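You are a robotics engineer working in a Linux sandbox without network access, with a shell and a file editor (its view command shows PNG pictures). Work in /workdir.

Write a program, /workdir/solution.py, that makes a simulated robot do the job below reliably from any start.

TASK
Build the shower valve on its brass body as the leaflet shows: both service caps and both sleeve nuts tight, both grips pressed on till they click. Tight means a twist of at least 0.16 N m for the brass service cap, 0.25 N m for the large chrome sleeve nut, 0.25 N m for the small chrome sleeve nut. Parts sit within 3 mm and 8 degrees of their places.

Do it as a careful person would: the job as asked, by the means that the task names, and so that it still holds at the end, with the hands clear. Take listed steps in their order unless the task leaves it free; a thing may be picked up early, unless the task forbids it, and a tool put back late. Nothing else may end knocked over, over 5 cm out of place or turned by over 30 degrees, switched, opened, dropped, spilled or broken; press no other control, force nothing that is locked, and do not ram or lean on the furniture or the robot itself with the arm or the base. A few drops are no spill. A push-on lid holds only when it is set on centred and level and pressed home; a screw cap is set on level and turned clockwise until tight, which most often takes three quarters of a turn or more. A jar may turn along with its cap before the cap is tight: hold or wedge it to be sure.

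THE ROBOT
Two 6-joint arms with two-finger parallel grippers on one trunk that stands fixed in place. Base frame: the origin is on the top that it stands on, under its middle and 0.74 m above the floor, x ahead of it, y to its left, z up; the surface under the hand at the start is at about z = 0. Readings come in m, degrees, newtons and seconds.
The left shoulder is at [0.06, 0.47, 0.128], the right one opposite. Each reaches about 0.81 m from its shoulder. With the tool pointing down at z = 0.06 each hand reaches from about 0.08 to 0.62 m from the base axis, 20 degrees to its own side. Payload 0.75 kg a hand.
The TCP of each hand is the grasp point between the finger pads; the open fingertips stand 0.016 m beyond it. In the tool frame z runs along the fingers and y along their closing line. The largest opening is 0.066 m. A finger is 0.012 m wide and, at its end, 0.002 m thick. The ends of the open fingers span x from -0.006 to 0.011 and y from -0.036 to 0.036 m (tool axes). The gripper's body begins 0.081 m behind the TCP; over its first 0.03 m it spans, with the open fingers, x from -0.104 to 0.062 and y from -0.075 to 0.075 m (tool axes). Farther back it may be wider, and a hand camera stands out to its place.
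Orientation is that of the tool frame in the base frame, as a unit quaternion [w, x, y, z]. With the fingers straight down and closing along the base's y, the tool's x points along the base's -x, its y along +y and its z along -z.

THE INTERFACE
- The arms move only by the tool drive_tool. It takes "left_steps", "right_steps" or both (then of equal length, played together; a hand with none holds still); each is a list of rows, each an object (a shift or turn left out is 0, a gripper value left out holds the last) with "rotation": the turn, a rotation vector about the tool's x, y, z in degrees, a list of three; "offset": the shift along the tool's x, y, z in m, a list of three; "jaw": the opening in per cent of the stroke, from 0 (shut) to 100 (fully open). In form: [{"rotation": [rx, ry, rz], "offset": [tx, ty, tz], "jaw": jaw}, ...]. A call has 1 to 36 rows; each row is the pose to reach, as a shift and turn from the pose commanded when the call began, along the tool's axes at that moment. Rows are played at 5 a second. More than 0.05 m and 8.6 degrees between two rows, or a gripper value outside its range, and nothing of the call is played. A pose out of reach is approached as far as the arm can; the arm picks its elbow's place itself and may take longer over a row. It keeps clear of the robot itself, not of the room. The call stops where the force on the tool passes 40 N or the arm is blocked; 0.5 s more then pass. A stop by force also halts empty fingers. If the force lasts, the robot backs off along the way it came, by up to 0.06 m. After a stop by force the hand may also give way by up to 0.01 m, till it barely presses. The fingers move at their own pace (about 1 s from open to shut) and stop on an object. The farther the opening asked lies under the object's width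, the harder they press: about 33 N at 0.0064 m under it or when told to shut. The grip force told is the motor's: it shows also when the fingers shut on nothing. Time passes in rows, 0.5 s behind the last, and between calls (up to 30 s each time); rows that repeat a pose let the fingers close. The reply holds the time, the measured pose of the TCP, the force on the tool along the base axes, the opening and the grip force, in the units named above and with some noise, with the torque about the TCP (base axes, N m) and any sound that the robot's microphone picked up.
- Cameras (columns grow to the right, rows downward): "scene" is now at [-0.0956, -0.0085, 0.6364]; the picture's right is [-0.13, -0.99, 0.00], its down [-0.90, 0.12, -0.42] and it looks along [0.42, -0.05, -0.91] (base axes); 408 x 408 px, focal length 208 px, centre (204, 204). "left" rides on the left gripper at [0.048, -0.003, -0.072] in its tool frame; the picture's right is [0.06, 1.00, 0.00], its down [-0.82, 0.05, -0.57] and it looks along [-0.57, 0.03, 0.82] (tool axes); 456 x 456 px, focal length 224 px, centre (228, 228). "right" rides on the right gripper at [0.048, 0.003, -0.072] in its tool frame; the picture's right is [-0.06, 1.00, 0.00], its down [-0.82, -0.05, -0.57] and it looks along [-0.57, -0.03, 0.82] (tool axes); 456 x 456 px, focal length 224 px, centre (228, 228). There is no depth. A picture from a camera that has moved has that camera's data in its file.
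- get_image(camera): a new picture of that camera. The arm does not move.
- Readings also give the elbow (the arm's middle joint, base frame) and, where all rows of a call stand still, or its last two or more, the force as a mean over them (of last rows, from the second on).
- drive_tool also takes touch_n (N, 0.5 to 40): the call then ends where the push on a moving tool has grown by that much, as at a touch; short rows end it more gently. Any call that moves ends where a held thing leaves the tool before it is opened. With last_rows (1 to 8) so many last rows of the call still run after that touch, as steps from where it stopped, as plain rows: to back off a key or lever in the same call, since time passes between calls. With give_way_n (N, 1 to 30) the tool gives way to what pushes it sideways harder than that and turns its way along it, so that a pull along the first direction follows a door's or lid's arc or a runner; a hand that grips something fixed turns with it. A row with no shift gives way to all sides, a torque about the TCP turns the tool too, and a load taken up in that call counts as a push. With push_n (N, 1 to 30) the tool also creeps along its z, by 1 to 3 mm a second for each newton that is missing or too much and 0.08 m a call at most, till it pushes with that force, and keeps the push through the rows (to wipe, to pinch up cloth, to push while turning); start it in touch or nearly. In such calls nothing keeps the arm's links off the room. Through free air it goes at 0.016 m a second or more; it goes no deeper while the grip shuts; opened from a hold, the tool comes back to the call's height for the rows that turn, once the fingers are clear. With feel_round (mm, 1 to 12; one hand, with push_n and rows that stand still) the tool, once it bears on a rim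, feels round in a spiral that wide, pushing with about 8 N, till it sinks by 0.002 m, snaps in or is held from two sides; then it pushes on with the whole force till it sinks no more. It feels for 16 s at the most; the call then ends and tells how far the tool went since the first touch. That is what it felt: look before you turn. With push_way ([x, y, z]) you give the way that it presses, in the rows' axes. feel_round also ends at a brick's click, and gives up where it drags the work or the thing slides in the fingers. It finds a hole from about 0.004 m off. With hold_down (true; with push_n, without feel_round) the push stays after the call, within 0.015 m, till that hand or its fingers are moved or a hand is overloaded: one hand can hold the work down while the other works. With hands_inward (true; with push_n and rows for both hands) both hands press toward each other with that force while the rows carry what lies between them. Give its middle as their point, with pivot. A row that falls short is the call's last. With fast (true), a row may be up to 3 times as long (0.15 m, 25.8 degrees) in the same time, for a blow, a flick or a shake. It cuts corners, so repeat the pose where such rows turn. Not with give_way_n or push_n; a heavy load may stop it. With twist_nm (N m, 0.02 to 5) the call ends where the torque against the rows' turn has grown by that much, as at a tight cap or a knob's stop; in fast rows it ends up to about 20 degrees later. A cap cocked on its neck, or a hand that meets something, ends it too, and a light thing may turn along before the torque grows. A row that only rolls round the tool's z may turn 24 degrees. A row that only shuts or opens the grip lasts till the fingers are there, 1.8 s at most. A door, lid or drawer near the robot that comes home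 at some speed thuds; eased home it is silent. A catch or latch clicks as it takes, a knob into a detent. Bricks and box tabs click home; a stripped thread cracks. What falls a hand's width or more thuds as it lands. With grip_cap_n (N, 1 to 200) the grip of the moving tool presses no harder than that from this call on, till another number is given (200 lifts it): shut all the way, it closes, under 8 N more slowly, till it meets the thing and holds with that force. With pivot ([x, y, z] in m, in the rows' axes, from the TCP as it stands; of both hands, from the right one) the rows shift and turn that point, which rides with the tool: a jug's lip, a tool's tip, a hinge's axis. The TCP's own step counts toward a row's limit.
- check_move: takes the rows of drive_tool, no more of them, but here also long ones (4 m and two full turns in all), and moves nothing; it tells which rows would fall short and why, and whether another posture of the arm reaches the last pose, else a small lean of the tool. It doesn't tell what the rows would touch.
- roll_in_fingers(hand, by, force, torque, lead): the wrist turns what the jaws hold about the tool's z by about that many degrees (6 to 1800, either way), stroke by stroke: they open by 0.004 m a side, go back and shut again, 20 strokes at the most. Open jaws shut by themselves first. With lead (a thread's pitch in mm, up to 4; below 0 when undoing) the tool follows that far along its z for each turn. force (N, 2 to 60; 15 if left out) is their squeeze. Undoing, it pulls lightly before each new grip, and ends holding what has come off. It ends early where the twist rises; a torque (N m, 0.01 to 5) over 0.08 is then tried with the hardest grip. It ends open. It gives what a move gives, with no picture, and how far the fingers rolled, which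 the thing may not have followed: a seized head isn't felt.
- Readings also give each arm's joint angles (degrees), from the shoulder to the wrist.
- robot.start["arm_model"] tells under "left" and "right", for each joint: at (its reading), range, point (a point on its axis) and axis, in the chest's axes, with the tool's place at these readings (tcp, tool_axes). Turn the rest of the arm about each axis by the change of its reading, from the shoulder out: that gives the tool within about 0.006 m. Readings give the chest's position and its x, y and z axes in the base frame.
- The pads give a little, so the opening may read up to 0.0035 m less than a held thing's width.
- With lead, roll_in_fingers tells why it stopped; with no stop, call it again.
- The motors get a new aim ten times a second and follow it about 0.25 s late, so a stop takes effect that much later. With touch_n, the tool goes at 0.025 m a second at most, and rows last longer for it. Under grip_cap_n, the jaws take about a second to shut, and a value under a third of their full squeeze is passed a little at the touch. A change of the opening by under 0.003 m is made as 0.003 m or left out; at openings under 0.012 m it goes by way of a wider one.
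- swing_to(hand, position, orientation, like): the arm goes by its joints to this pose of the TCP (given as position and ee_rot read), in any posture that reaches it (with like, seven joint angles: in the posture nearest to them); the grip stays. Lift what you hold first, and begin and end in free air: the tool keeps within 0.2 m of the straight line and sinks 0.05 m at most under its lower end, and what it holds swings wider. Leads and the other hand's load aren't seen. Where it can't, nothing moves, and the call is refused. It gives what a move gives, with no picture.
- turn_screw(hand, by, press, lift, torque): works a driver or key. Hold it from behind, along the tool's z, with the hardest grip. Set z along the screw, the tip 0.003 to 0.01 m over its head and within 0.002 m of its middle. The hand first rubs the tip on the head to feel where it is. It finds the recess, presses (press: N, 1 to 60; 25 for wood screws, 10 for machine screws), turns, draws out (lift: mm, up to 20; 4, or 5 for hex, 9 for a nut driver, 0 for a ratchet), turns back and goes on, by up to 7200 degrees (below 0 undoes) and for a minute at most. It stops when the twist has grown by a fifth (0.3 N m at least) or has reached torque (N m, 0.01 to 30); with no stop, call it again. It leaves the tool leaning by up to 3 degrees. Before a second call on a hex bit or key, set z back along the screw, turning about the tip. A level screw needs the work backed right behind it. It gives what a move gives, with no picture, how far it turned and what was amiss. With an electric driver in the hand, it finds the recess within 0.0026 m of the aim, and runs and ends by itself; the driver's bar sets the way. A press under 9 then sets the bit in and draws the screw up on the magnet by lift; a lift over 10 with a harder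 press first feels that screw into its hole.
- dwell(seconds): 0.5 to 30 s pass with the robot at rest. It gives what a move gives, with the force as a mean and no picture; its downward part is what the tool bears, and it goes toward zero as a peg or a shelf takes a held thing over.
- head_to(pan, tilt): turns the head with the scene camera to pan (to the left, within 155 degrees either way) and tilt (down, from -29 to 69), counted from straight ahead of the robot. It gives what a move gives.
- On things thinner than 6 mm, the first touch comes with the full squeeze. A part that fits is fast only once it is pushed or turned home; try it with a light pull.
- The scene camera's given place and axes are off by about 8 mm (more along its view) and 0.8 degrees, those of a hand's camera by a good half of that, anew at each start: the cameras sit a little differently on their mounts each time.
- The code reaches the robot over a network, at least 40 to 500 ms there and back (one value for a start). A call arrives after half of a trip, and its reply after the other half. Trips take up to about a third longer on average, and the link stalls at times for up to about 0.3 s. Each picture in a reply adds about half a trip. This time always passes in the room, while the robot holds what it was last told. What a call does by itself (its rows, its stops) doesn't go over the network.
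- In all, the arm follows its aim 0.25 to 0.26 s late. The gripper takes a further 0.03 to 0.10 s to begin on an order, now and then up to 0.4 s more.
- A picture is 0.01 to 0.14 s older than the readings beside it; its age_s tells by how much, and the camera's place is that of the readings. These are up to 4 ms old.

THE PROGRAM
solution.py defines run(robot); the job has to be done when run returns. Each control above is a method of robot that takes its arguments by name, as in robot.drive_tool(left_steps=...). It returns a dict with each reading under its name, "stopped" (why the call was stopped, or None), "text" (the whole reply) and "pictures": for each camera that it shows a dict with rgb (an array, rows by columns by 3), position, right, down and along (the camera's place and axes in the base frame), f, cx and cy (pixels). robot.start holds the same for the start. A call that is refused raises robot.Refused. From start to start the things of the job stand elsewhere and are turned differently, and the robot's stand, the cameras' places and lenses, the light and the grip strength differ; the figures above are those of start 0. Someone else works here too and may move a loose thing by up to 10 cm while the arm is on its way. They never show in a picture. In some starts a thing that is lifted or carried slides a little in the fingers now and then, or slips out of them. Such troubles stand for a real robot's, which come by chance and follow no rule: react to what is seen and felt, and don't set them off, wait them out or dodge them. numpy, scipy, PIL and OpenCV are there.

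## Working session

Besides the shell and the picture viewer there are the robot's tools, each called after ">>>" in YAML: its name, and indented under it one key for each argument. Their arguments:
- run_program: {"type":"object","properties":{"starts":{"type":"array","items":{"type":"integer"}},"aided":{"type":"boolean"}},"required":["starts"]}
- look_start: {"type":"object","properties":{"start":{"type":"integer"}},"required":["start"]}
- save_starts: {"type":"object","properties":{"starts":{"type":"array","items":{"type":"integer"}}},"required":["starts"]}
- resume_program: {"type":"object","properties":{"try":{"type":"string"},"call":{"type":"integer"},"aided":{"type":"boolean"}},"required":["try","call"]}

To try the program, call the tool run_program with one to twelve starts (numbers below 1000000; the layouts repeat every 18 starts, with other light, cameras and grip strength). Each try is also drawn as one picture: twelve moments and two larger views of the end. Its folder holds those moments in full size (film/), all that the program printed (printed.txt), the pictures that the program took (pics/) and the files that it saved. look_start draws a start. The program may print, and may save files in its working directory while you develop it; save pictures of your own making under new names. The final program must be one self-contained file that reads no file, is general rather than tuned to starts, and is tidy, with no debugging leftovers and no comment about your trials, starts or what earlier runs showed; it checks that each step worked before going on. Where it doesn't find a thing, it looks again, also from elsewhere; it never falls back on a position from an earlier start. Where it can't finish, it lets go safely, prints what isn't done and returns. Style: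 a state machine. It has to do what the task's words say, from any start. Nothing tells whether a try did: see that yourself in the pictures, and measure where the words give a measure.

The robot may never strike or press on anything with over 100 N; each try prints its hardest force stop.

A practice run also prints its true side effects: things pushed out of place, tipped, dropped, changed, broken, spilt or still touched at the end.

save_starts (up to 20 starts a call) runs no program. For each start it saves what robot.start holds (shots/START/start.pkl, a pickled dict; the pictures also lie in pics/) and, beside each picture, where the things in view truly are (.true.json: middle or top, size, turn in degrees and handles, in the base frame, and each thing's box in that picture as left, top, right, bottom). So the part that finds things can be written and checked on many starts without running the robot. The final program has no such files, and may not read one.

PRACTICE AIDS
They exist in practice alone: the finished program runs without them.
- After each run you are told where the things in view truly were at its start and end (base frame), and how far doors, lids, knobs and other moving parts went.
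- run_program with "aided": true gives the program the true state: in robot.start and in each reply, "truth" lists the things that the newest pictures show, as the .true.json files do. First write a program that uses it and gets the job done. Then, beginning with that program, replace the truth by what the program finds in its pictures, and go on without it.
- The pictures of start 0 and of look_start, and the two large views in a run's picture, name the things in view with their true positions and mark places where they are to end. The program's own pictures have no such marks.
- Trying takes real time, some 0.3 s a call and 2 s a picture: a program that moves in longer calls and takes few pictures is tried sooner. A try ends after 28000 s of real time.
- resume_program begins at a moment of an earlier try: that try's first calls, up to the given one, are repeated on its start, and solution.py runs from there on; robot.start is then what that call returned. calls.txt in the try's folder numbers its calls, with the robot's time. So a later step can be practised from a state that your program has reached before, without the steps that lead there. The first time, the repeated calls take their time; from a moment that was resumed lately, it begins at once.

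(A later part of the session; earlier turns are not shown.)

```bash
cd /workdir; cat src/c_parts.py src/c_spot.py src/e_scene.py
```

```text
# --------------------------------------------------------------------------
# The loose parts. Each is a stack of cylinders; its frame lies in the middle
# of its foot, with z along its axis.
# --------------------------------------------------------------------------

BACKGROUND, GREEN, RED, BLUE, BRASS, WHITE, BLACK, GREY = range(8)


class Kind:
    """A kind of part. Tiers are (foot, top, radius, colour of the side, colour of the ends), in mm.

    The key is the number of the tier that is easiest to spot from above.
    """

    def __init__(self, name, key, tiers):
        self.name, self.key = name, key
        tiers = np.array(tiers, float)
        self.foot, self.top, self.radii = tiers[:, :3].T * MM
        self.colours = tiers[:, 3:].astype(int)
        self.height, self.radius = self.top.max(), self.radii.max()

    def cast(self, eye, rays):
        """The colours and distances that rays from eye meet, all in the part's frame."""
        rays = rays[..., None, :]
        square = (rays[..., :2] ** 2).sum(-1) + 1e-12
        middle = -(rays[..., :2] @ eye[:2]) / square
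        half = middle ** 2 - (eye[:2] @ eye[:2] - self.radii ** 2) / square
        root = np.sqrt(np.maximum(half, 0))
        ends = [(level - eye[2]) / (rays[..., 2] + 1e-12) for level in (self.foot, self.top)]
        enter = np.maximum(middle - root, np.minimum(*ends))
        hit = (half > 0) & (enter < np.minimum(middle + root, np.maximum(*ends)))
        colours = np.where(enter > middle - root, self.colours[:, 1], self.colours[:, 0])
        distance = np.where(hit, enter, np.inf)
        first = distance.argmin(-1)[..., None]
        return np.where(hit.any(-1), np.take_along_axis(colours, first, -1)[..., 0], BACKGROUND), distance.min(-1)

    def distance(self, points):
        """How far points in the part's frame are at least from it."""
        radius, height = np.linalg.norm(points[..., :2], axis=-1, keepdims=True), points[..., 2:]
        return np.maximum(radius - self.radii, np.maximum(self.foot - height, height - self.top)).min(-1)

    def edges(self, eye):
        """Points on the rims and on the sides' outlines, with their tangents and outward directions."""
        points, tangents, outward = [], [], []
        for foot, top, radius in zip(self.foot, self.top, self.radii):
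            angles = np.linspace(0, 2 * np.pi, int(12 + radius / (0.6 * MM)), endpoint=False)
            ring = np.c_[np.cos(angles), np.sin(angles), 0 * angles]
            for level in (top,) if top - foot < MM else (foot, top):
                points.append(radius * ring + level * UP)
                tangents.append(np.cross(UP, ring))
                outward.append(ring)
            levels = np.arange(foot + MM, top - 0.5 * MM, 2 * MM)
            if norm(eye[:2]) > 1.3 * radius and len(levels):
                for angle in np.arctan2(eye[1], eye[0]) + np.array([-1, 1]) * np.arccos(radius / norm(eye[:2])):
                    out = np.tile([np.cos(angle), np.sin(angle), 0], (len(levels), 1))
                    points.append(radius * out + levels[:, None] * UP)
                    tangents.append(0 * out + UP)
                    outward.append(out)
        return np.vstack(points), np.vstack(tangents), np.vstack(outward)


KINDS = {kind.name: kind for kind in (
    Kind("strainer", 2, [(0, 2, 7.5, BLACK, BLACK), (2, 23, 7.5, GREY, GREY), (23, 30, 7.8, BLACK, BLACK)]),
    Kind("check valve", 1, [(0, 18, 5.55, WHITE, WHITE), (18, 28, 7.8, GREEN, GREEN)]),
    Kind("service cap", 0, [(0, 34, 15.5, BRASS, BRASS)]),
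    Kind("thermostat cartridge", 4, [(0, 8, 15.5, BRASS, BRASS), (8, 18, 15.5, GREY, GREY), (18, 28.5, 15.5, BRASS, BRASS),
                                  (28.5, 32.3, 19.5, BRASS, BRASS), (32.3, 47, 12.5, WHITE, WHITE), (47, 66, 4.5, BRASS, BRASS)]),
    Kind("flow cartridge", 4, [(0, 8, 12, BLUE, BLUE), (8, 15, 12, GREY, GREY), (15, 25, 12, BLUE, BLUE),
                            (25, 28.7, 15.5, BLUE, BLUE), (28.7, 39, 9.7, WHITE, WHITE), (39, 58, 4, BRASS, BRASS)]),
    Kind("large nut", 1, [(0, 22, 25.3, GREY, WHITE), (22, 22.05, 13, BLACK, BLACK)]),
    Kind("small nut", 1, [(0, 22, 21.3, GREY, WHITE), (22, 22.05, 10.3, BLACK, BLACK)]),
    Kind("stop ring", 0, [(0, 9, 19.85, RED, RED), (9, 9.05, 12.8, BACKGROUND, BACKGROUND)]),
    Kind("temperature grip", 1, [(0, 27.5, 22.5, GREY, WHITE), (27.5, 28, 15.6, RED, RED)]),
    Kind("flow grip", 1, [(0, 27.5, 18.5, GREY, WHITE), (27.5, 28, 12.2, BLACK, BLACK)]),
)}


class Part:
    """A part and its pose: on the table, on the body or, while it is held, in the tool's frame."""

    def __init__(self, kind, place):
        self.kind, self.pose = kind, place
        self.score, self.weight = 0.0, 0.0

    @property
    def belief(self):
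        return self.score * self.weight / (self.weight + 3)

    def absorb(self, seen):
        """Takes in a sighting; near and recent ones count most."""
        self.weight = 0.75 * self.weight + seen.weight
        share = seen.weight / self.weight
        self.score += share * (seen.score - self.score)
        if seen.score > LIKELY:
            self.pose = nudged(self.pose, share * difference(seen.pose, self.pose))

    def overlaps(self, other):
        return norm((self.middle - other.middle)[:2]) < 0.85 * (self.kind.radius + other.kind.radius)

    @property
    def middle(self):
        return apply(self.pose, self.kind.height / 2 * UP)

    def outline(self):
        angles = np.arange(8) * np.pi / 4
        rim = self.kind.radius * np.c_[np.cos(angles), np.sin(angles), 0 * angles]
        return apply(self.pose, np.vstack([rim, rim + self.kind.height * UP]))


def ramp(value, low, high):
    return np.clip((value - low) / (high - low), 0, 1)


def likeness(colour, level):
    """How much colours look like each class, from 0 to 1. Level is the brightness of the mat."""
    red, green, blue = np.moveaxis(np.log(colour + 8), -1, 0)
    light = np.maximum(np.maximum(red, green), blue) - np.log(level + 8)
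    warm = red - blue
    plain = ramp(np.abs(red - green), 0.4, 0.25) * ramp(np.abs(green - blue), 0.4, 0.25)
    classes = np.zeros(colour.shape[:-1] + (8,), np.float32)
    classes[..., GREEN] = ramp(green - np.maximum(red, blue), 0.05, 0.25)
    classes[..., RED] = ramp(red - np.maximum(green, blue), 0.5, 0.8)
    classes[..., BLUE] = ramp(-warm, 0.55, 0.9)
    classes[..., BRASS] = ramp(green - blue - 0.3 * light, 0.4, 0.75) * ramp(warm, 0.25, 0.5) * ramp(np.abs(red - green - 0.4), 0.45, 0.3)
    classes[..., WHITE] = plain * ramp(warm, -0.17, -0.05) * ramp(light, -0.6, -0.2)
    classes[..., BLACK] = ramp(light - 2 * np.minimum(warm, 0), -0.5, -1.1) * ramp(warm, 0.6, 0.35)
    classes[..., BACKGROUND] = classes[..., GREY] = plain * ramp(warm, -0.03, -0.15) * ramp(light, -1.2, -0.8)
    return classes


def part_edges(picture, kind, part):
    """The edges that the part should show in the picture, and the colours on both their sides."""
    to_part = inverse(part)
    eye = apply(to_part, picture.camera[:3, 3])
    points, tangents, outward = kind.edges(eye)
    camera = to_part @ picture.camera
    pixels, normals = image_normals(picture, camera, points, tangents, outward)
    near, far = (np.stack([kind.cast(eye, picture.rays(pixels + side * gap * normals) @ part[:3, :3])[0]
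                           for side in (-1, 1)], 1) for gap in (0.15, 2.0))
    plain = np.isin(near, (BACKGROUND, GREY))
    seen = kind.cast(eye, points - eye)[1] > 0.995
    keep = seen & (near[:, 0] != near[:, 1]) & ~plain.all(1) & (near == far).all(1)
    keep &= picture.shows(pixels) & ~behind_fingers(picture, apply(part, points), pixels)
    return points[keep], pixels[keep], normals[keep], near[keep]


def fit_part(picture, kind, part, sigma, reaches, pivot=0.0):
    """Refines a part's pose on its edges, turning it about a height on its axis.

    Gives the pose and the share of the edges that were found there.
    """
    to_foot = pose(-pivot * UP)
    start = frame = part @ inverse(to_foot)
    share = 0.0
    for reach in reaches:
        points, pixels, normals, colours = part_edges(picture, kind, frame @ to_foot)
        if len(points) < 10:
            return part, 0.0
        search = EdgeSearch(picture.rgb, pixels, normals, reach)
        sides = likeness(np.stack([search.inside, search.outside]), picture.level)
        match = np.ones(search.drop.shape[:2])
        for side in (0, 1):
            colour = colours[:, side, None, None]
            change = np.take_along_axis(sides[side] - sides[1 - side], colour, 2)[..., 0]
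            match = np.minimum(match, np.where(np.isin(colour[..., 0], (BACKGROUND, GREY)), 1, change))
        found, strength = search.best(np.linalg.norm(search.drop, axis=2), match > 0.25)
        good = strength > 6
        if good.sum() < 8:
            return part, 0.0

        def misses(change):
            return ((picture.project(apply(nudged(frame, change) @ to_foot, points)) - found) * normals).sum(1)[good]

        change, _ = robust_fit(misses, difference(frame, start), sigma, max(0.4, reach / 6), 1.0)
        share = float((np.abs(misses(change)) < 1.0).sum() / len(points))
        picture.debug = (found[good], misses(change), points[good], normals[good])
        frame = nudged(frame, change)
    return frame @ to_foot, share


# --------------------------------------------------------------------------
# Finding the loose things in a hand camera's picture.
# --------------------------------------------------------------------------

SIGHT_RANGE = 0.45
SURE, LIKELY, UNLIKE = 0.55, 0.4, 0.22
TABLE_SIGMA = [10 * MM, 10 * MM, 1e-6, 1e-5, 1e-5, 1e-5]
HOLDER_BOX = np.array([[-50, -22, 0], [50, 22, 14]]) * MM


def resemblance(picture, part):
    """How well the colours in and around a part's outline agree with it, up to 1; None if it is out of view."""
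    corners = picture.project(part.outline())
    low, high = corners.min(0), corners.max(0)
    if (high - low).max() > 400:
        return None
    rim = max(0.15 * (high - low).min(), 3)
    pixels = grid(*np.linspace(low - rim, high + rim, 30).T)[..., :2]
    eye = apply(inverse(part.pose), picture.camera[:3, 3])
    rays = picture.rays(pixels)
    colours, depth = part.kind.cast(eye, rays @ part.pose[:3, :3])
    points = picture.camera[:3, 3] + rays * np.minimum(depth, 1)[..., None]
    column, row = np.clip(pixels.round().astype(int), 0, picture.size - 1).transpose(2, 0, 1)
    visible = picture.shows(pixels, 0) & ~behind_fingers(picture, points, pixels)
    inside = colours != BACKGROUND
    near = visible & (cv2.dilate(inside.astype(np.uint8), np.ones((7, 7))) > 0) & (colours != GREY)
    colours, classes = colours[near], picture.classes[row[near], column[near]]
    counts = np.bincount(colours, minlength=8)
    if (visible & inside).sum() < 0.7 * inside.sum() or np.count_nonzero(counts) < 2:
        return None
    scores = [classes[colours == c, c].mean() - classes[colours != c, c].mean() for c in np.flatnonzero(counts)]
    return float(np.exp(np.average(np.log(np.maximum(scores, 0.08)), weights=counts[counts > 0] ** 0.5)))


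def key_spots(picture, kind):
    """Places on the table where the picture shows a disc like the kind's key tier."""
    cell, key = 2 * MM, kind.key
    span = np.arange(-0.36, 0.36, cell)
    table = picture.camera[:3, 3] * [1, 1, 0] + grid(span, span, (kind.foot[key] + kind.top[key]) / 2)
    evidence = np.where(picture.fingers, 0, picture.classes[..., kind.colours[key, 1]])
    radius = np.linalg.norm(grid(np.arange(-14, 15), np.arange(-14, 15)), axis=2) * cell
    disc, rim = radius < kind.radii[key], np.abs(radius - kind.radii[key] - 4 * MM) < 2.5 * MM
    response = cv2.filter2D(sample(evidence, picture.project(table)), -1, disc / disc.sum() - rim / rim.sum())
    return table[(response > 0.25) & (response == cv2.dilate(response, np.ones((9, 9))))] * [1, 1, 0]


def examine(picture, part):
    """The part as this picture shows it near its place, with its resemblance as its score; None if out of view."""
    score = resemblance(picture, part)
    if score is None:
        return None
    fitted = Part(part.kind, fit_part(picture, part.kind, part.pose, TABLE_SIGMA, (5, 3, 2))[0])
    fitted.score = resemblance(picture, fitted) or 0.0
    if fitted.score < 0.8 * score:
        fitted.pose, fitted.score = part.pose, score
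    fitted.weight = norm(picture.camera[:3, 3] - fitted.middle) ** -2
    return fitted


def locate_holder(picture, body):
    """The pose of the wooden holder, or None."""
    def inside(points, growth):
        return (np.abs(points[..., :2]) < HOLDER_BOX[1, :2] + growth).all(-1)

    evidence = np.where(picture.fingers, 0.0, 1.0 * is_wood(picture.rgb) - is_mat(picture.rgb))
    xs, ys = picture.camera[:2, 3:] + [-0.25, 0.25]
    score, holder = best_footprint(picture, evidence, 10 * MM, inside, xs, ys, np.arange(0, 180, 10) * DEG, 0.08)
    return holder if score > 0.65 and norm(holder[:3, 3] - apply(body, [0.05, 0, 0])) > 0.11 else None


# --------------------------------------------------------------------------
# What stands on the table, and ways for a hand that keep clear of it.
# --------------------------------------------------------------------------

FINGER_SECTIONS = np.array([[-81, -35, 28, 8, 42], [-50, -27, 22, 5, 33], [-9, -10, 14, 0, 13.5], [16, -1, 10, 0, 2.5]]) * MM
HAND_BOXES = np.array([[[-35, -75, -130], [35, 75, -81]], [[30, -25, -110], [65, 25, -62]],
                       [[-104, -40, -140], [-30, 40, -81]], [[-45, -45, -220], [45, 45, -130]]]) * MM
BODY_BOXES = np.array([[[-45, -115, 0], [140, 115, 12]], [[-16, -112, 0], [16, 112, 47]],
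                       [[-24, -24, 0], [125, 24, 53]]]) * MM
POLE_TIERS = ((52 * MM, 48 * MM), (38 * MM, 95 * MM), (24 * MM, 1.0))
POLE_LEAN = 0.15
ARM_BASE_TIERS = ((108 * MM, 12 * MM), (68 * MM, 170 * MM))
TALLEST_LOOSE = 66 * MM
HAND_MARGIN = 6 * MM
TIGHT_GAP, EASY_GAP = 1.5 * MM, 10 * MM


def box_distance(points, box):
    return np.maximum(box[0] - points, points - box[1]).max(-1)


def post_distance(points, centre, tiers):
    radius = np.linalg.norm(points[..., :2] - centre[..., :2], axis=-1)
    return np.min([np.maximum(radius - width, points[..., 2] - top) for width, top in tiers], 0)


def box_lattice(box, step):
    """Points on the surface of a box."""
    axes = [np.linspace(low, high, int((high - low) / spacing) + 2) for low, high, spacing in zip(*box, step)]
    points = np.stack(np.meshgrid(*axes), -1).reshape(-1, 3)
    return points[box_distance(points, box) > -1e-9]


HAND_POINTS = np.vstack([box_lattice(box, (25 * MM, 25 * MM, 50 * MM)) for box in HAND_BOXES])


def finger_points(opening):
    points = []
    for z in np.array([16, 10, 3, -5, -15, -27, -40, -55, -70]) * MM:
        back, front, inner, outer = (np.interp(z, FINGER_SECTIONS[:, 0], column) for column in FINGER_SECTIONS.T[1:])
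        points += [[x, side * (y + opening / 2), z]
                   for x in (back, (back + front) / 2, front) for y in (inner, outer) for side in (-1, 1)]
    return np.array(points)


class Scene:
    def __init__(self, arms):
        self.arms = arms
        self.body = self.leaflet = self.holder = None
        self.loose, self.candidates = [], []
        self.unfitted = Counter(KINDS[name] for name, _ in LEAFLET_STEPS)
        self.stacks = {name: [] for name in PORTS}

    def port(self, name):
        return self.body @ pose(PORTS[name].place)

    def distance(self, points, ignore=()):
        """How far points are at least from the things on the table, but for the parts and ports to ignore."""
        local = apply(inverse(self.body), points)
        gaps = [box_distance(local, box) for box in BODY_BOXES]
        parts = list(self.loose)
        for name, port in PORTS.items():
            if name not in ignore:
                gaps.append(post_distance(local, port.place, [(port.outer, port.edge_height + MM)]))
                parts += self.stacks[name]
        low, high = points.reshape(-1, 3).min(0), points.reshape(-1, 3).max(0)
        for part in parts:
            if part not in ignore and box_distance(part.middle, np.array([low, high])) < 60 * MM:
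                gaps.append(part.kind.distance(apply(inverse(part.pose), points)))
        if self.holder is not None:
            gaps.append(box_distance(apply(inverse(self.holder), points), HOLDER_BOX))
        x, y, z = np.moveaxis(apply(inverse(self.leaflet), points), -1, 0)
        gaps.append(np.max([(z - LEAFLET_SLOPE * x) / np.hypot(1, LEAFLET_SLOPE), x - LEAFLET_DEPTH,
                            np.abs(y) - LEAFLET_HALF_WIDTH, z - LEAFLET_HEIGHT], 0) - HAND_MARGIN)
        gaps.append(post_distance(points, points[..., 2:] * [-POLE_LEAN, 0], POLE_TIERS) - HAND_MARGIN)
        gaps += [post_distance(points, arm.shoulder, ARM_BASE_TIERS) - HAND_MARGIN for arm in self.arms]
        return np.min(gaps, 0)

    def in_sight(self, picture, part):
        """Whether a part stands in a free place near enough to the camera, with nothing in between."""
        eye, top = picture.camera[:3, 3], part.outline()[8:].mean(0)
        way = np.vstack([part.pose[:3, 3] + 4 * MM * UP, np.linspace(top, eye, 60)])
        return (norm(eye - top) < SIGHT_RANGE
                and self.distance(way, [other for other in self.loose if part.overlaps(other)]).min() > -2 * MM)

    def take_in(self, pictures):
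        """Brings the loose things up to date: weighs old and new candidates in all the pictures."""
        for picture in pictures:
            holder = locate_holder(picture, self.body)
            self.holder = self.holder if holder is None else holder
        for picture in pictures:
            for kind in +self.unfitted:
                for place in key_spots(picture, kind):
                    self.propose(picture, Part(kind, pose(place)))
        for picture in pictures:
            for part in self.candidates:
                seen = examine(picture, part) if self.in_sight(picture, part) else None
                if seen:
                    part.absorb(seen)
        self.candidates = sorted((part for part in self.candidates if part.belief > UNLIKE), key=lambda part: -part.belief)
        self.loose, wanted = [], self.unfitted.copy()
        for part in self.candidates:
            if wanted[part.kind] > 0 and not any(part.overlaps(other) for other in self.loose):
                self.loose.append(part)
                wanted[part.kind] -= 1

    def add(self, part):
        """Takes in a part that the robot has put down."""
        part.score, part.weight = SURE, 20.0
        self.candidates.append(part)
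        self.loose.append(part)

    def remove(self, part):
        self.candidates = [other for other in self.candidates if not other.overlaps(part)]
        self.loose = [other for other in self.loose if other is not part]

    def propose(self, picture, part):
        def known():
            return any(other.kind is part.kind and norm(other.middle - part.middle) < 6 * MM for other in self.candidates)

        if not known() and self.in_sight(picture, part) and (resemblance(picture, part) or 0) > UNLIKE:
            part = examine(picture, part)
            if part.score > LIKELY and not known():
                self.candidates.append(Part(part.kind, part.pose))

    def clearance(self, tools, opening, load=None, ignore=(), floor=-EASY_GAP):
        """For each pose of a hand, how far it and its load are from everything."""
        tools, gaps = np.array(tools), []
        near = finger_points(opening) if load is None else np.vstack([finger_points(opening), load.outline()])
        for local, margin, level in ((near, 0, floor), (HAND_POINTS, HAND_MARGIN, max(floor, 0))):
            points = local @ tools[:, :3, :3].transpose(0, 2, 1) + tools[:, None, :3, 3]
            gaps.append(np.minimum(self.distance(points, ignore), points[..., 2] - level).min(1) - margin)
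        return np.min(gaps, 0)

    def route(self, arm, end, opening, load=None):
        """Poses that rise, cross the table as low as is safe and come down onto end."""
        start, best = arm.tool, (0.0, None)
        ends = [arm.terms(start), arm.terms(end)]
        for height in max(start[2, 3], end[2, 3]) + np.arange(0, 0.2, 0.02):
            above = [np.r_[terms[:2], height, terms[3:]] for terms in ends]
            for radius in (1.0, 0.44, 0.34):
                drawn_in = [np.r_[terms[0], min(terms[1], radius), terms[2:]] for terms in above]
                corners = [arm.nearest(terms) for terms in (above[0], *drawn_in, above[1])]
                across = corners[:1] + arm.path(*corners)
                gap = self.clearance(across, opening, load, floor=TALLEST_LOOSE).min()
                if gap > best[0]:
                    best = gap, arm.path(start, *corners, end)
                if gap > 1.5 * EASY_GAP:
                    return eased([start] + best[1])
        if best[1] is None:
            raise Trouble(f"no clear way for the {arm.side} hand")
        return eased([start] + best[1])

    def stance(self, arm, frames, grip, opening, lift, ignore):
        """The cost and the pose of the best way to set a hand, given in the part's frame, on any of the frames."""
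        tools = [frame @ grip for frame in frames]
        tools = [tool for tool in tools if arm.reaches(tool) and arm.reaches(raised(tool, lift))]
        if not tools:
            return np.inf, None
        gaps = np.min([self.clearance([raised(tool, share * lift) for tool in tools], opening, ignore=ignore)
                       for share in (0, 0.5, 1)], 0)
        _, radius, _, roll, _, sway = np.array([arm.terms(tool) for tool in tools]).T
        stretch = ramp(np.array([arm.stretch(raised(tool, lift / 2)) for tool in tools]), 0.5, WRIST_REACH)
        costs = 25 * ramp(gaps, EASY_GAP, TIGHT_GAP) + 25 * stretch ** 3 + 10 * radius + np.abs(roll) + 10 * np.abs(sway)
        costs[gaps < TIGHT_GAP] = np.inf
        return costs.min(), tools[costs.argmin()]


def all_round(frame):
    """A frame turned about its z in even steps."""
    return [frame @ pose(rotation=rot_z(yaw)) for yaw in np.arange(0, 360, 12) * DEG]
```

```bash
cd /workdir; cat src/f_plan.py src/g_cell.py src/h_skills.py
```

```text
# --------------------------------------------------------------------------
# How each kind of part is held and fitted, and where the hand stands for it.
# --------------------------------------------------------------------------

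class Handling:
    """Heights are in mm: of the fingertips above the part's foot, or of its foot above the table.

    hold: the part's width where it is held, the fingertips' height and the top of that tier
    heights: where it can first touch, where it is past every rim, where it rests when set on, and its seat
    push: for a push fit, the opening and the height at which the fingertips press, and the force in N
    torque: for a thread, the twist in N m that counts as tight
    """

    def __init__(self, hold, heights, push=(0, 0, 0), torque=None, clicks=False):
        self.width, self.tip, self.shoulder = np.array(hold) * MM
        self.touch, self.entered, self.rest, self.seat = np.array(heights) * MM
        self.push_opening, self.push_height, self.push_force = push[0] * MM, push[1] * MM, push[2]
        self.torque, self.clicks = torque, clicks
        self.opening = min(self.width + 16 * MM, FULL_OPENING)

    def grip(self, tilt):
        """The tool's pose in the part's frame, tilted about the fingers' closing line with the camera down."""
        rotation = rot_y(np.pi - tilt)
        overlap = min(self.shoulder - self.tip, 12 * MM)
        position = -rotation @ [PAD_X, 0, FINGERTIP - overlap / 2]
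        corners = np.array([[x, 0, FINGERTIP] for x in FINGER_SECTIONS[-1, 1:3]]) @ rotation.T
        position[2] = self.tip - corners[:, 2].min()
        return pose(position, rotation)


PAD_X = 3 * MM
WIDTH_PLAY = 3.5 * MM
HANDLING = {
    "strainer": Handling((15.6, 21, 30), (61.4, 55, 43, 42), push=(10, 30, 6)),
    "check valve": Handling((15.6, 19.5, 28), (72, 65, 55, 54), push=(6, 28, 6)),
    "service cap": Handling((31, 14, 34), (61.4, 59.3, 57, 52), torque=0.16),
    "thermostat cartridge": Handling((25, 34.5, 47), (71, 68.7, 43, 43), push=(13, 47, 30)),
    "flow cartridge": Handling((19.4, 30.5, 39), (67.6, 65.4, 43, 43), push=(11, 39, 30)),
    "large nut": Handling((51, 6, 22), (88, 66.5, 63, 58), torque=0.25),
    "small nut": Handling((42.5, 6, 22), (80, 63, 59.5, 55), torque=0.25),
    "stop ring": Handling((39.7, 2.5, 9), (90, 86, 81, 80), push=(30, 9, 16)),
    "temperature grip": Handling((45, 10, 28), (109, 100, 90, 90), push=(6, 28, 30), clicks=True),
    "flow grip": Handling((37, 10, 28), (101, 92, 82.5, 82.5), push=(6, 28, 30), clicks=True),
}
LEAFLET_STEPS = (
    ("strainer", "hot"), ("strainer", "cold"), ("check valve", "hot"), ("check valve", "cold"),
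    ("service cap", "hot"), ("service cap", "cold"), ("thermostat cartridge", "thermostat"),
    ("flow cartridge", "flow"), ("large nut", "thermostat"), ("small nut", "flow"), ("stop ring", "thermostat"),
    ("temperature grip", "thermostat"), ("flow grip", "flow"),
)
TILTS = np.array([0, 8, -8, 16, -16, 24, -24, 32]) * DEG
TILT_COST, RELAY_COST = 0.6 / DEG, 20
HOVER_GAP = 12 * MM


def pick_lift(kind):
    """How far above its grip the hand hovers, so that the fingertips are clear of the part."""
    return kind.height - HANDLING[kind.name].tip + HOVER_GAP


def stack_top(scene, port):
    return max([PORTS[port].edge_height + MM] + [part.pose[2, 3] + part.kind.height for part in scene.stacks[port]])


def pick_stance(scene, arm, part, grip):
    return scene.stance(arm, all_round(part.pose), grip, HANDLING[part.kind.name].opening, pick_lift(part.kind), [part])


def port_stance(scene, arm, kind, port, grip):
    """The cost and the pose of the hand that holds a part where it comes to rest on a port."""
    handling = HANDLING[kind.name]
    lift = max(stack_top(scene, port) + 14 * MM - handling.rest, pick_lift(kind))
    cost, tool = scene.stance(arm, all_round(raised(scene.port(port), handling.rest)), grip, handling.opening, lift, [port])
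    return 2 * cost, tool


def cheapest(arms, kind, *stances):
    """The cost, arm and grip that do best at all these stances."""
    best = (np.inf, None, None)
    for tilt in TILTS:
        grip = HANDLING[kind.name].grip(tilt)
        for arm in arms:
            cost = TILT_COST * abs(tilt)
            for stance in stances:
                cost += stance(arm, grip)[0] if cost < best[0] else 0
            if cost < best[0]:
                best = cost, arm, grip
    return best


def plan_fetch(scene, part, port):
    """The cost, arm and grip with which a part is best taken, and whether it has to be put down on the way."""
    def at_part(arm, grip):
        return pick_stance(scene, arm, part, grip)

    def at_port(arm, grip):
        return port_stance(scene, arm, part.kind, port, grip)

    direct = cheapest(scene.arms, part.kind, at_part, at_port)
    cost, arm, grip = cheapest(scene.arms, part.kind, at_part)
    cost += RELAY_COST + cheapest(scene.arms, part.kind, at_port)[0]
    return (*direct, False) if direct[0] <= cost else (cost, arm, grip, True)


def plan_relay(scene, arm, held, port):
    """Where a hand best puts its part down, upright, for the hand that is nearest to the port: its pose, or None."""
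    taker = min(scene.arms, key=lambda other: other.radius(scene.port(port)[:3, 3]))
    spots = grid(np.arange(0.1, 0.56, 0.02), np.arange(-0.5, 0.51, 0.02)).reshape(-1, 3)
    room = scene.distance(spots + 8 * MM * UP) - held.kind.radius
    reach = np.array([[hand.radius(spot) for hand in (arm, taker)] for spot in spots])
    ranks = 4 * np.abs(reach - 0.36).max(1) + ramp(room, 50 * MM, 10 * MM) + 10 * (room < 15 * MM)
    results = []
    for spot in spots[ranks.argsort()[:12]]:
        part = Part(held.kind, pose(spot))
        cost, tool = pick_stance(scene, arm, part, inverse(held.pose))
        results.append((cost + pick_stance(scene, taker, part, HANDLING[held.kind.name].grip(0))[0], tool))
    return min(results, key=lambda result: result[0])[1]


def view_pose(arm, target, distance, roll=0.0, lean=0.0, sway=0.0):
    """A pose from which the hand's camera sees a point clear of the fingers, or None."""
    sight = arm.nominal_mount[:3, 3] + distance * unit(np.array([-0.2, 0, 1]))
    for extra in np.arange(0, 60, 2) * DEG:
        tool = arm.facing(target, roll, lean + extra, sway)
        tool[:3, 3] -= tool[:3, :3] @ sight
        if arm.reaches(tool) and arm.reaches(raised(tool, 20 * MM)):
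            return tool
    return None


# --------------------------------------------------------------------------
# The robot at its table: travelling, looking and keeping the scene up to date.
# --------------------------------------------------------------------------

# Distance from the board in m; roll, lean and sway in degrees, mirrored for the right arm.
BOARD_VIEWS = ((0.30, 0, 10, 0), (0.23, -60, 0, 8), (0.36, -100, 0, 30), (0.25, -20, -8, -12),
               (0.36, 90, 0, -30), (0.23, 115, 10, 8), (0.36, 0, 42, 0))
# Heading toward the other arm in degrees, radius from the shoulder in m, lean in degrees.
TABLE_VIEWS = ((85, 0.36, -5), (58, 0.5, 10), (42, 0.34, -5), (25, 0.46, 5), (0, 0.38, 0), (5, 0.17, -18), (65, 0.17, -18))
HEAD_VIEWS = ((0, 62), (-15, 55), (15, 55), (0, 45))
VIEW_DISTANCE = 0.3


class Cell:
    def __init__(self, robot):
        self.robot = robot
        self.arms = [Arm(robot, "left"), Arm(robot, "right")]
        self.scene = Scene(self.arms)
        self.calibration = None
        self.active = None

    @staticmethod
    def parking(arm):
        return arm.facing(arm.point(-arm.sign * 5 * DEG, 0.25, 0.22))

    def park(self):
        arm = self.active
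        if arm is not None:
            arm.go(self.scene.route(arm, self.parking(arm), arm.jaw))
        self.active = None

    def travel(self, arm, end, load=None, jaw=FULL_OPENING):
        """Takes a hand to a pose, after the other has made room. An empty hand takes the given opening."""
        if self.active is not arm:
            self.park()
        self.active = arm
        if load is None:
            arm.jaw = jaw
        arm.trim[:] = 0
        arm.go(self.scene.route(arm, end, arm.opening if load else max(jaw, arm.opening), load))

    def visit(self, arm, tool):
        """Takes an empty hand to a pose for a look, if that is clear."""
        if tool is None or self.scene.clearance([tool], FULL_OPENING, floor=TALLEST_LOOSE)[0] < 2 * EASY_GAP:
            return False
        self.travel(arm, tool)
        return True

    def find_body(self):
        """Clears the view of the head's camera and finds the board and the leaflet roughly."""
        for arm in self.arms:
            arm.go(arm.path(arm.tool, self.parking(arm)))
        for pan, tilt in HEAD_VIEWS:
            self.robot.head_to(pan=pan, tilt=tilt)
            picture = Picture(self.robot.get_image(camera="scene")["pictures"]["scene"])
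            body = locate_board(picture)
            leaflet = None if body is None else locate_leaflet([picture], body @ pose([0.28, 0, 0]), (0.12, 0.25, 12 * DEG))
            if leaflet is not None:
                self.scene.body, self.scene.leaflet = body, leaflet
                self.calibration = Calibration(self.arms, body)
                return
        raise Trouble("the valve body and the leaflet were not found")

    def sight_board(self, arm, picture, body, sigma, reaches):
        """Measures the camera's pose on the board's edges and adds it to the calibration."""
        open_ports = [name for name, stack in self.scene.stacks.items() if not stack]
        camera, information, count = track_body(picture, inverse(body) @ picture.camera, sigma, reaches, open_ports)
        if count >= 40:
            self.calibration.add_board(arm, picture.joints, camera, information)
            self.scene.body = self.calibration.body
            picture.camera = self.scene.body @ camera
        return count >= 40

    def calibrate(self, arm):
        """Looks at the board from several sides. Gives the pictures."""
        pictures, sighted = [], 0
        for distance, roll, lean, sway in BOARD_VIEWS:
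            middle = apply(self.scene.body, [0.03, 0, BOARD_TOP])
            if self.visit(arm, view_pose(arm, middle, distance, *np.array([arm.sign * roll, lean, arm.sign * sway]) * DEG)):
                picture = arm.look()
                pictures.append(picture)
                body = locate_board(picture, self.scene.body) if sighted < 2 else self.scene.body
                if body is not None:
                    sighted += self.sight_board(arm, picture, body, [0.02] * 3 + [4 * DEG] * 3, (25, 15, 8, 4, 3, 2))
                fingers = measure_fingers(pictures, arm.nominal_mount) if len(pictures) == 3 else None
                if fingers:
                    self.calibration.add_fingers(arm, *fingers)
        if sighted < 4:
            raise Trouble(f"the {arm.side} camera did not find the board")
        self.calibration.refine()
        return pictures

    def sweep(self, arm, swing=0.0):
        """Looks over an arm's side of the table, picture by picture."""
        for heading, radius, lean in TABLE_VIEWS:
            target = arm.point(-arm.sign * (heading * DEG + swing), radius, 0)
            if self.visit(arm, view_pose(arm, target, VIEW_DISTANCE, lean=lean * DEG)):
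                yield self.look(arm)

    def look_round(self, place, round_number):
        """Looks at a place, if one is given, from several sides, and then over the whole table."""
        arms = sorted(self.arms, key=lambda arm: arm is not self.active)
        if place is not None:
            arm = min(arms, key=lambda arm: arm.radius(place) + 0.1 * (arm is not self.active))
            for roll in np.array([0, 80, -80, 155]) * DEG:
                if self.visit(arm, view_pose(arm, place, 0.26, roll)):
                    yield self.look(arm)
        for arm in arms:
            yield from self.sweep(arm, (0, 12, -12)[round_number % 3] * DEG)

    def look(self, arm):
        """A picture of a hand's camera, whose pose is corrected on the board where that shows."""
        picture = arm.look()
        self.sight_board(arm, picture, self.scene.body, [2 * MM] * 3 + [0.4 * DEG] * 3, (5, 3, 2))
        return picture


# --------------------------------------------------------------------------
# Work in touch: setting a part on, pressing it home and screwing it tight.
# --------------------------------------------------------------------------

STEP_FORCE, LIGHT_FORCE, HARDEST_READING = 4.0, 3.0, 36.0
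SEARCH_PITCH, SEARCH_TURNS = 1.1 * MM, 4
THREAD_PITCH, FREE_TURNING = 1.5 * MM, 930 * DEG
SCREW_FORCE = 4.0
TWIST_STIFFNESS = 0.13 / DEG


def carrying(tool, held, place):
    """The pose nearest to tool in which the hand holds a part at a place."""
    rotation = turn_between((tool @ held.pose)[:3, 2], place[:3, 2]) @ tool[:3, :3]
    return pose(place[:3, 3] - rotation @ held.pose[:3, 3], rotation)


class Descent:
    """A hand that goes down a vertical line with a limited force. Heights are those of a point that rides with it."""

    def __init__(self, arm, tool, point):
        self.arm, self.tool, self.point = arm, tool, np.asarray(point)
        self.aim = apply(tool, self.point)
        self.give = arm.give(arm.joints)[1]
        self.step = float(np.clip(STEP_FORCE * self.give, 2 * MM, 4 * MM))
        self.force = 0.0

    @property
    def place(self):
        return apply(self.arm.tool, self.point)

    @property
    def height(self):
        return self.place[2]

    def move(self, aims):
        """Takes the point through these aims. Gives why the robot stopped it, or None."""
        poses = [pose(aim - self.tool[:3, :3] @ self.point, self.tool[:3, :3]) for aim in aims]
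        stopped = self.arm.follow(poses + poses[-1:], self.force)
        self.aim = aims[-1]
        if stopped:
            self.force, self.aim = 0.0, self.place
        return stopped

    def sink(self, floor, limit, enough=lambda: False):
        """Goes down to a height or until the limit of the force does no more. Tells whether it got there."""
        stalls = 0
        while self.height > floor and not enough():
            before = self.height
            drop = max(self.aim[2] - max(before - self.step, floor - 2 * MM), 0)
            if self.move([self.aim - drop / 2 * UP, self.aim - drop * UP]):
                return False
            if before - self.height > 0.3 * self.step:
                stalls = 0
                self.force = max(self.force - max(self.aim[2] - self.height, 0) / self.give, 0)
                continue
            room = HARDEST_READING - norm(self.arm.reply[self.arm.side + "_force"])
            rise = min(limit - self.force, max(limit / 4, LIGHT_FORCE), room)
            self.force += max(rise, 0)
            stalls += rise < 1 and before - self.height < 0.4 * MM
            if stalls >= (1 if limit < 10 else 2):
                return False
        return True

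    def feel_round(self):
        """Slides in a spiral on the rim that the part stands on. Tells whether it sank in."""
        rim, centre = self.height, self.aim
        for turns in np.array_split(np.arange(1, 12 * SEARCH_TURNS + 1) / 12, 4 * SEARCH_TURNS):
            if self.move([centre + rot_z(2 * np.pi * t) @ [SEARCH_PITCH * (t + 0.4), 0, 0] for t in turns]):
                return False
            if self.height < rim - 1.2 * MM:
                self.aim = np.r_[self.place[:2], self.aim[2]]
                return True
        self.move([centre])
        return False

    def enter(self, entered):
        """Goes down past every rim, feeling round where it catches. Tells whether it is past them."""
        for _ in range(4):
            if self.sink(entered, LIGHT_FORCE):
                return True
            if not self.feel_round():
                return False
        return False

    def ease(self):
        if self.force:
            self.force = 0.0
            self.move([self.aim])


class Screwing:
    """A hand that turns a cap or a nut clockwise, stroke by stroke."""

    def __init__(self, arm, place, handling):
        self.arm, self.place, self.handling = arm, place, handling
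        self.turned = 0.0
        self.aim = -ROLL_LIMIT

    @property
    def roll(self):
        return self.arm.terms(self.arm.tool)[3]

    @property
    def twist(self):
        reply = self.arm.reply
        return reply.get(self.arm.side + "_mean torque", reply[self.arm.side + "_torque"])[2]

    def roll_to(self, end, step, force, **options):
        rolls = np.linspace(self.aim, end, int(abs(end - self.aim) / step) + 2)[1:]
        stopped = self.arm.follow([self.arm.facing(self.place, roll) for roll in [*rolls, end]], force, **options)
        self.aim = end
        if stopped:
            self.arm.command = self.arm.command @ pose(rotation=rot_z(self.twist / TWIST_STIFFNESS))
            self.aim = self.roll
        return stopped

    def stroke(self):
        """Turns until the wrist is at its end or the thread resists. Tells whether it resists."""
        start = self.roll
        quick = np.clip(start + FREE_TURNING - self.turned, start, ROLL_LIMIT - 15 * DEG)
        stopped = (self.roll_to(quick, 14 * DEG, SCREW_FORCE, twist_nm=0.14)
                   or self.roll_to(ROLL_LIMIT - 15 * DEG, 5 * DEG, SCREW_FORCE, twist_nm=0.12))
        self.turned += self.roll - start
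        return bool(stopped)

    def load(self):
        """Twists harder, step by step, until it is amply tight or the fingers slip. Gives the highest twist."""
        highest, start = 0.0, self.roll
        while highest < 1.6 * self.handling.torque + 0.05 and self.aim < min(start + 14 * DEG, ROLL_LIMIT):
            self.roll_to(self.aim + 1.2 * DEG, DEG, SCREW_FORCE)
            highest = max(highest, self.twist)
        self.turned += self.roll - start
        self.roll_to(self.roll + 0.3 * DEG, 5 * DEG, 0)
        return highest

    def tighten(self):
        """Gives the twist that was reached, with the fingers open again."""
        arm, twist, home = self.arm, 0.0, self.place
        for _ in range(7):
            arm.set_jaw(0)
            if abs(arm.opening - self.handling.width) > WIDTH_PLAY:
                raise Trouble("the fingers did not close on it")
            twist = self.load() if self.stroke() else 0.0
            arm.set_jaw(self.handling.opening)
            arm.resync_roll()
            if twist > self.handling.torque + 0.05:
                break
            self.place = home - THREAD_PITCH * min(self.turned / (2 * np.pi), 3) * UP
            self.roll_to(-ROLL_LIMIT, 22 * DEG, 0)
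            arm.correct(arm.facing(self.place, self.aim), np.zeros(3))
            arm.go([arm.facing(self.place, self.aim)])
        return twist
```

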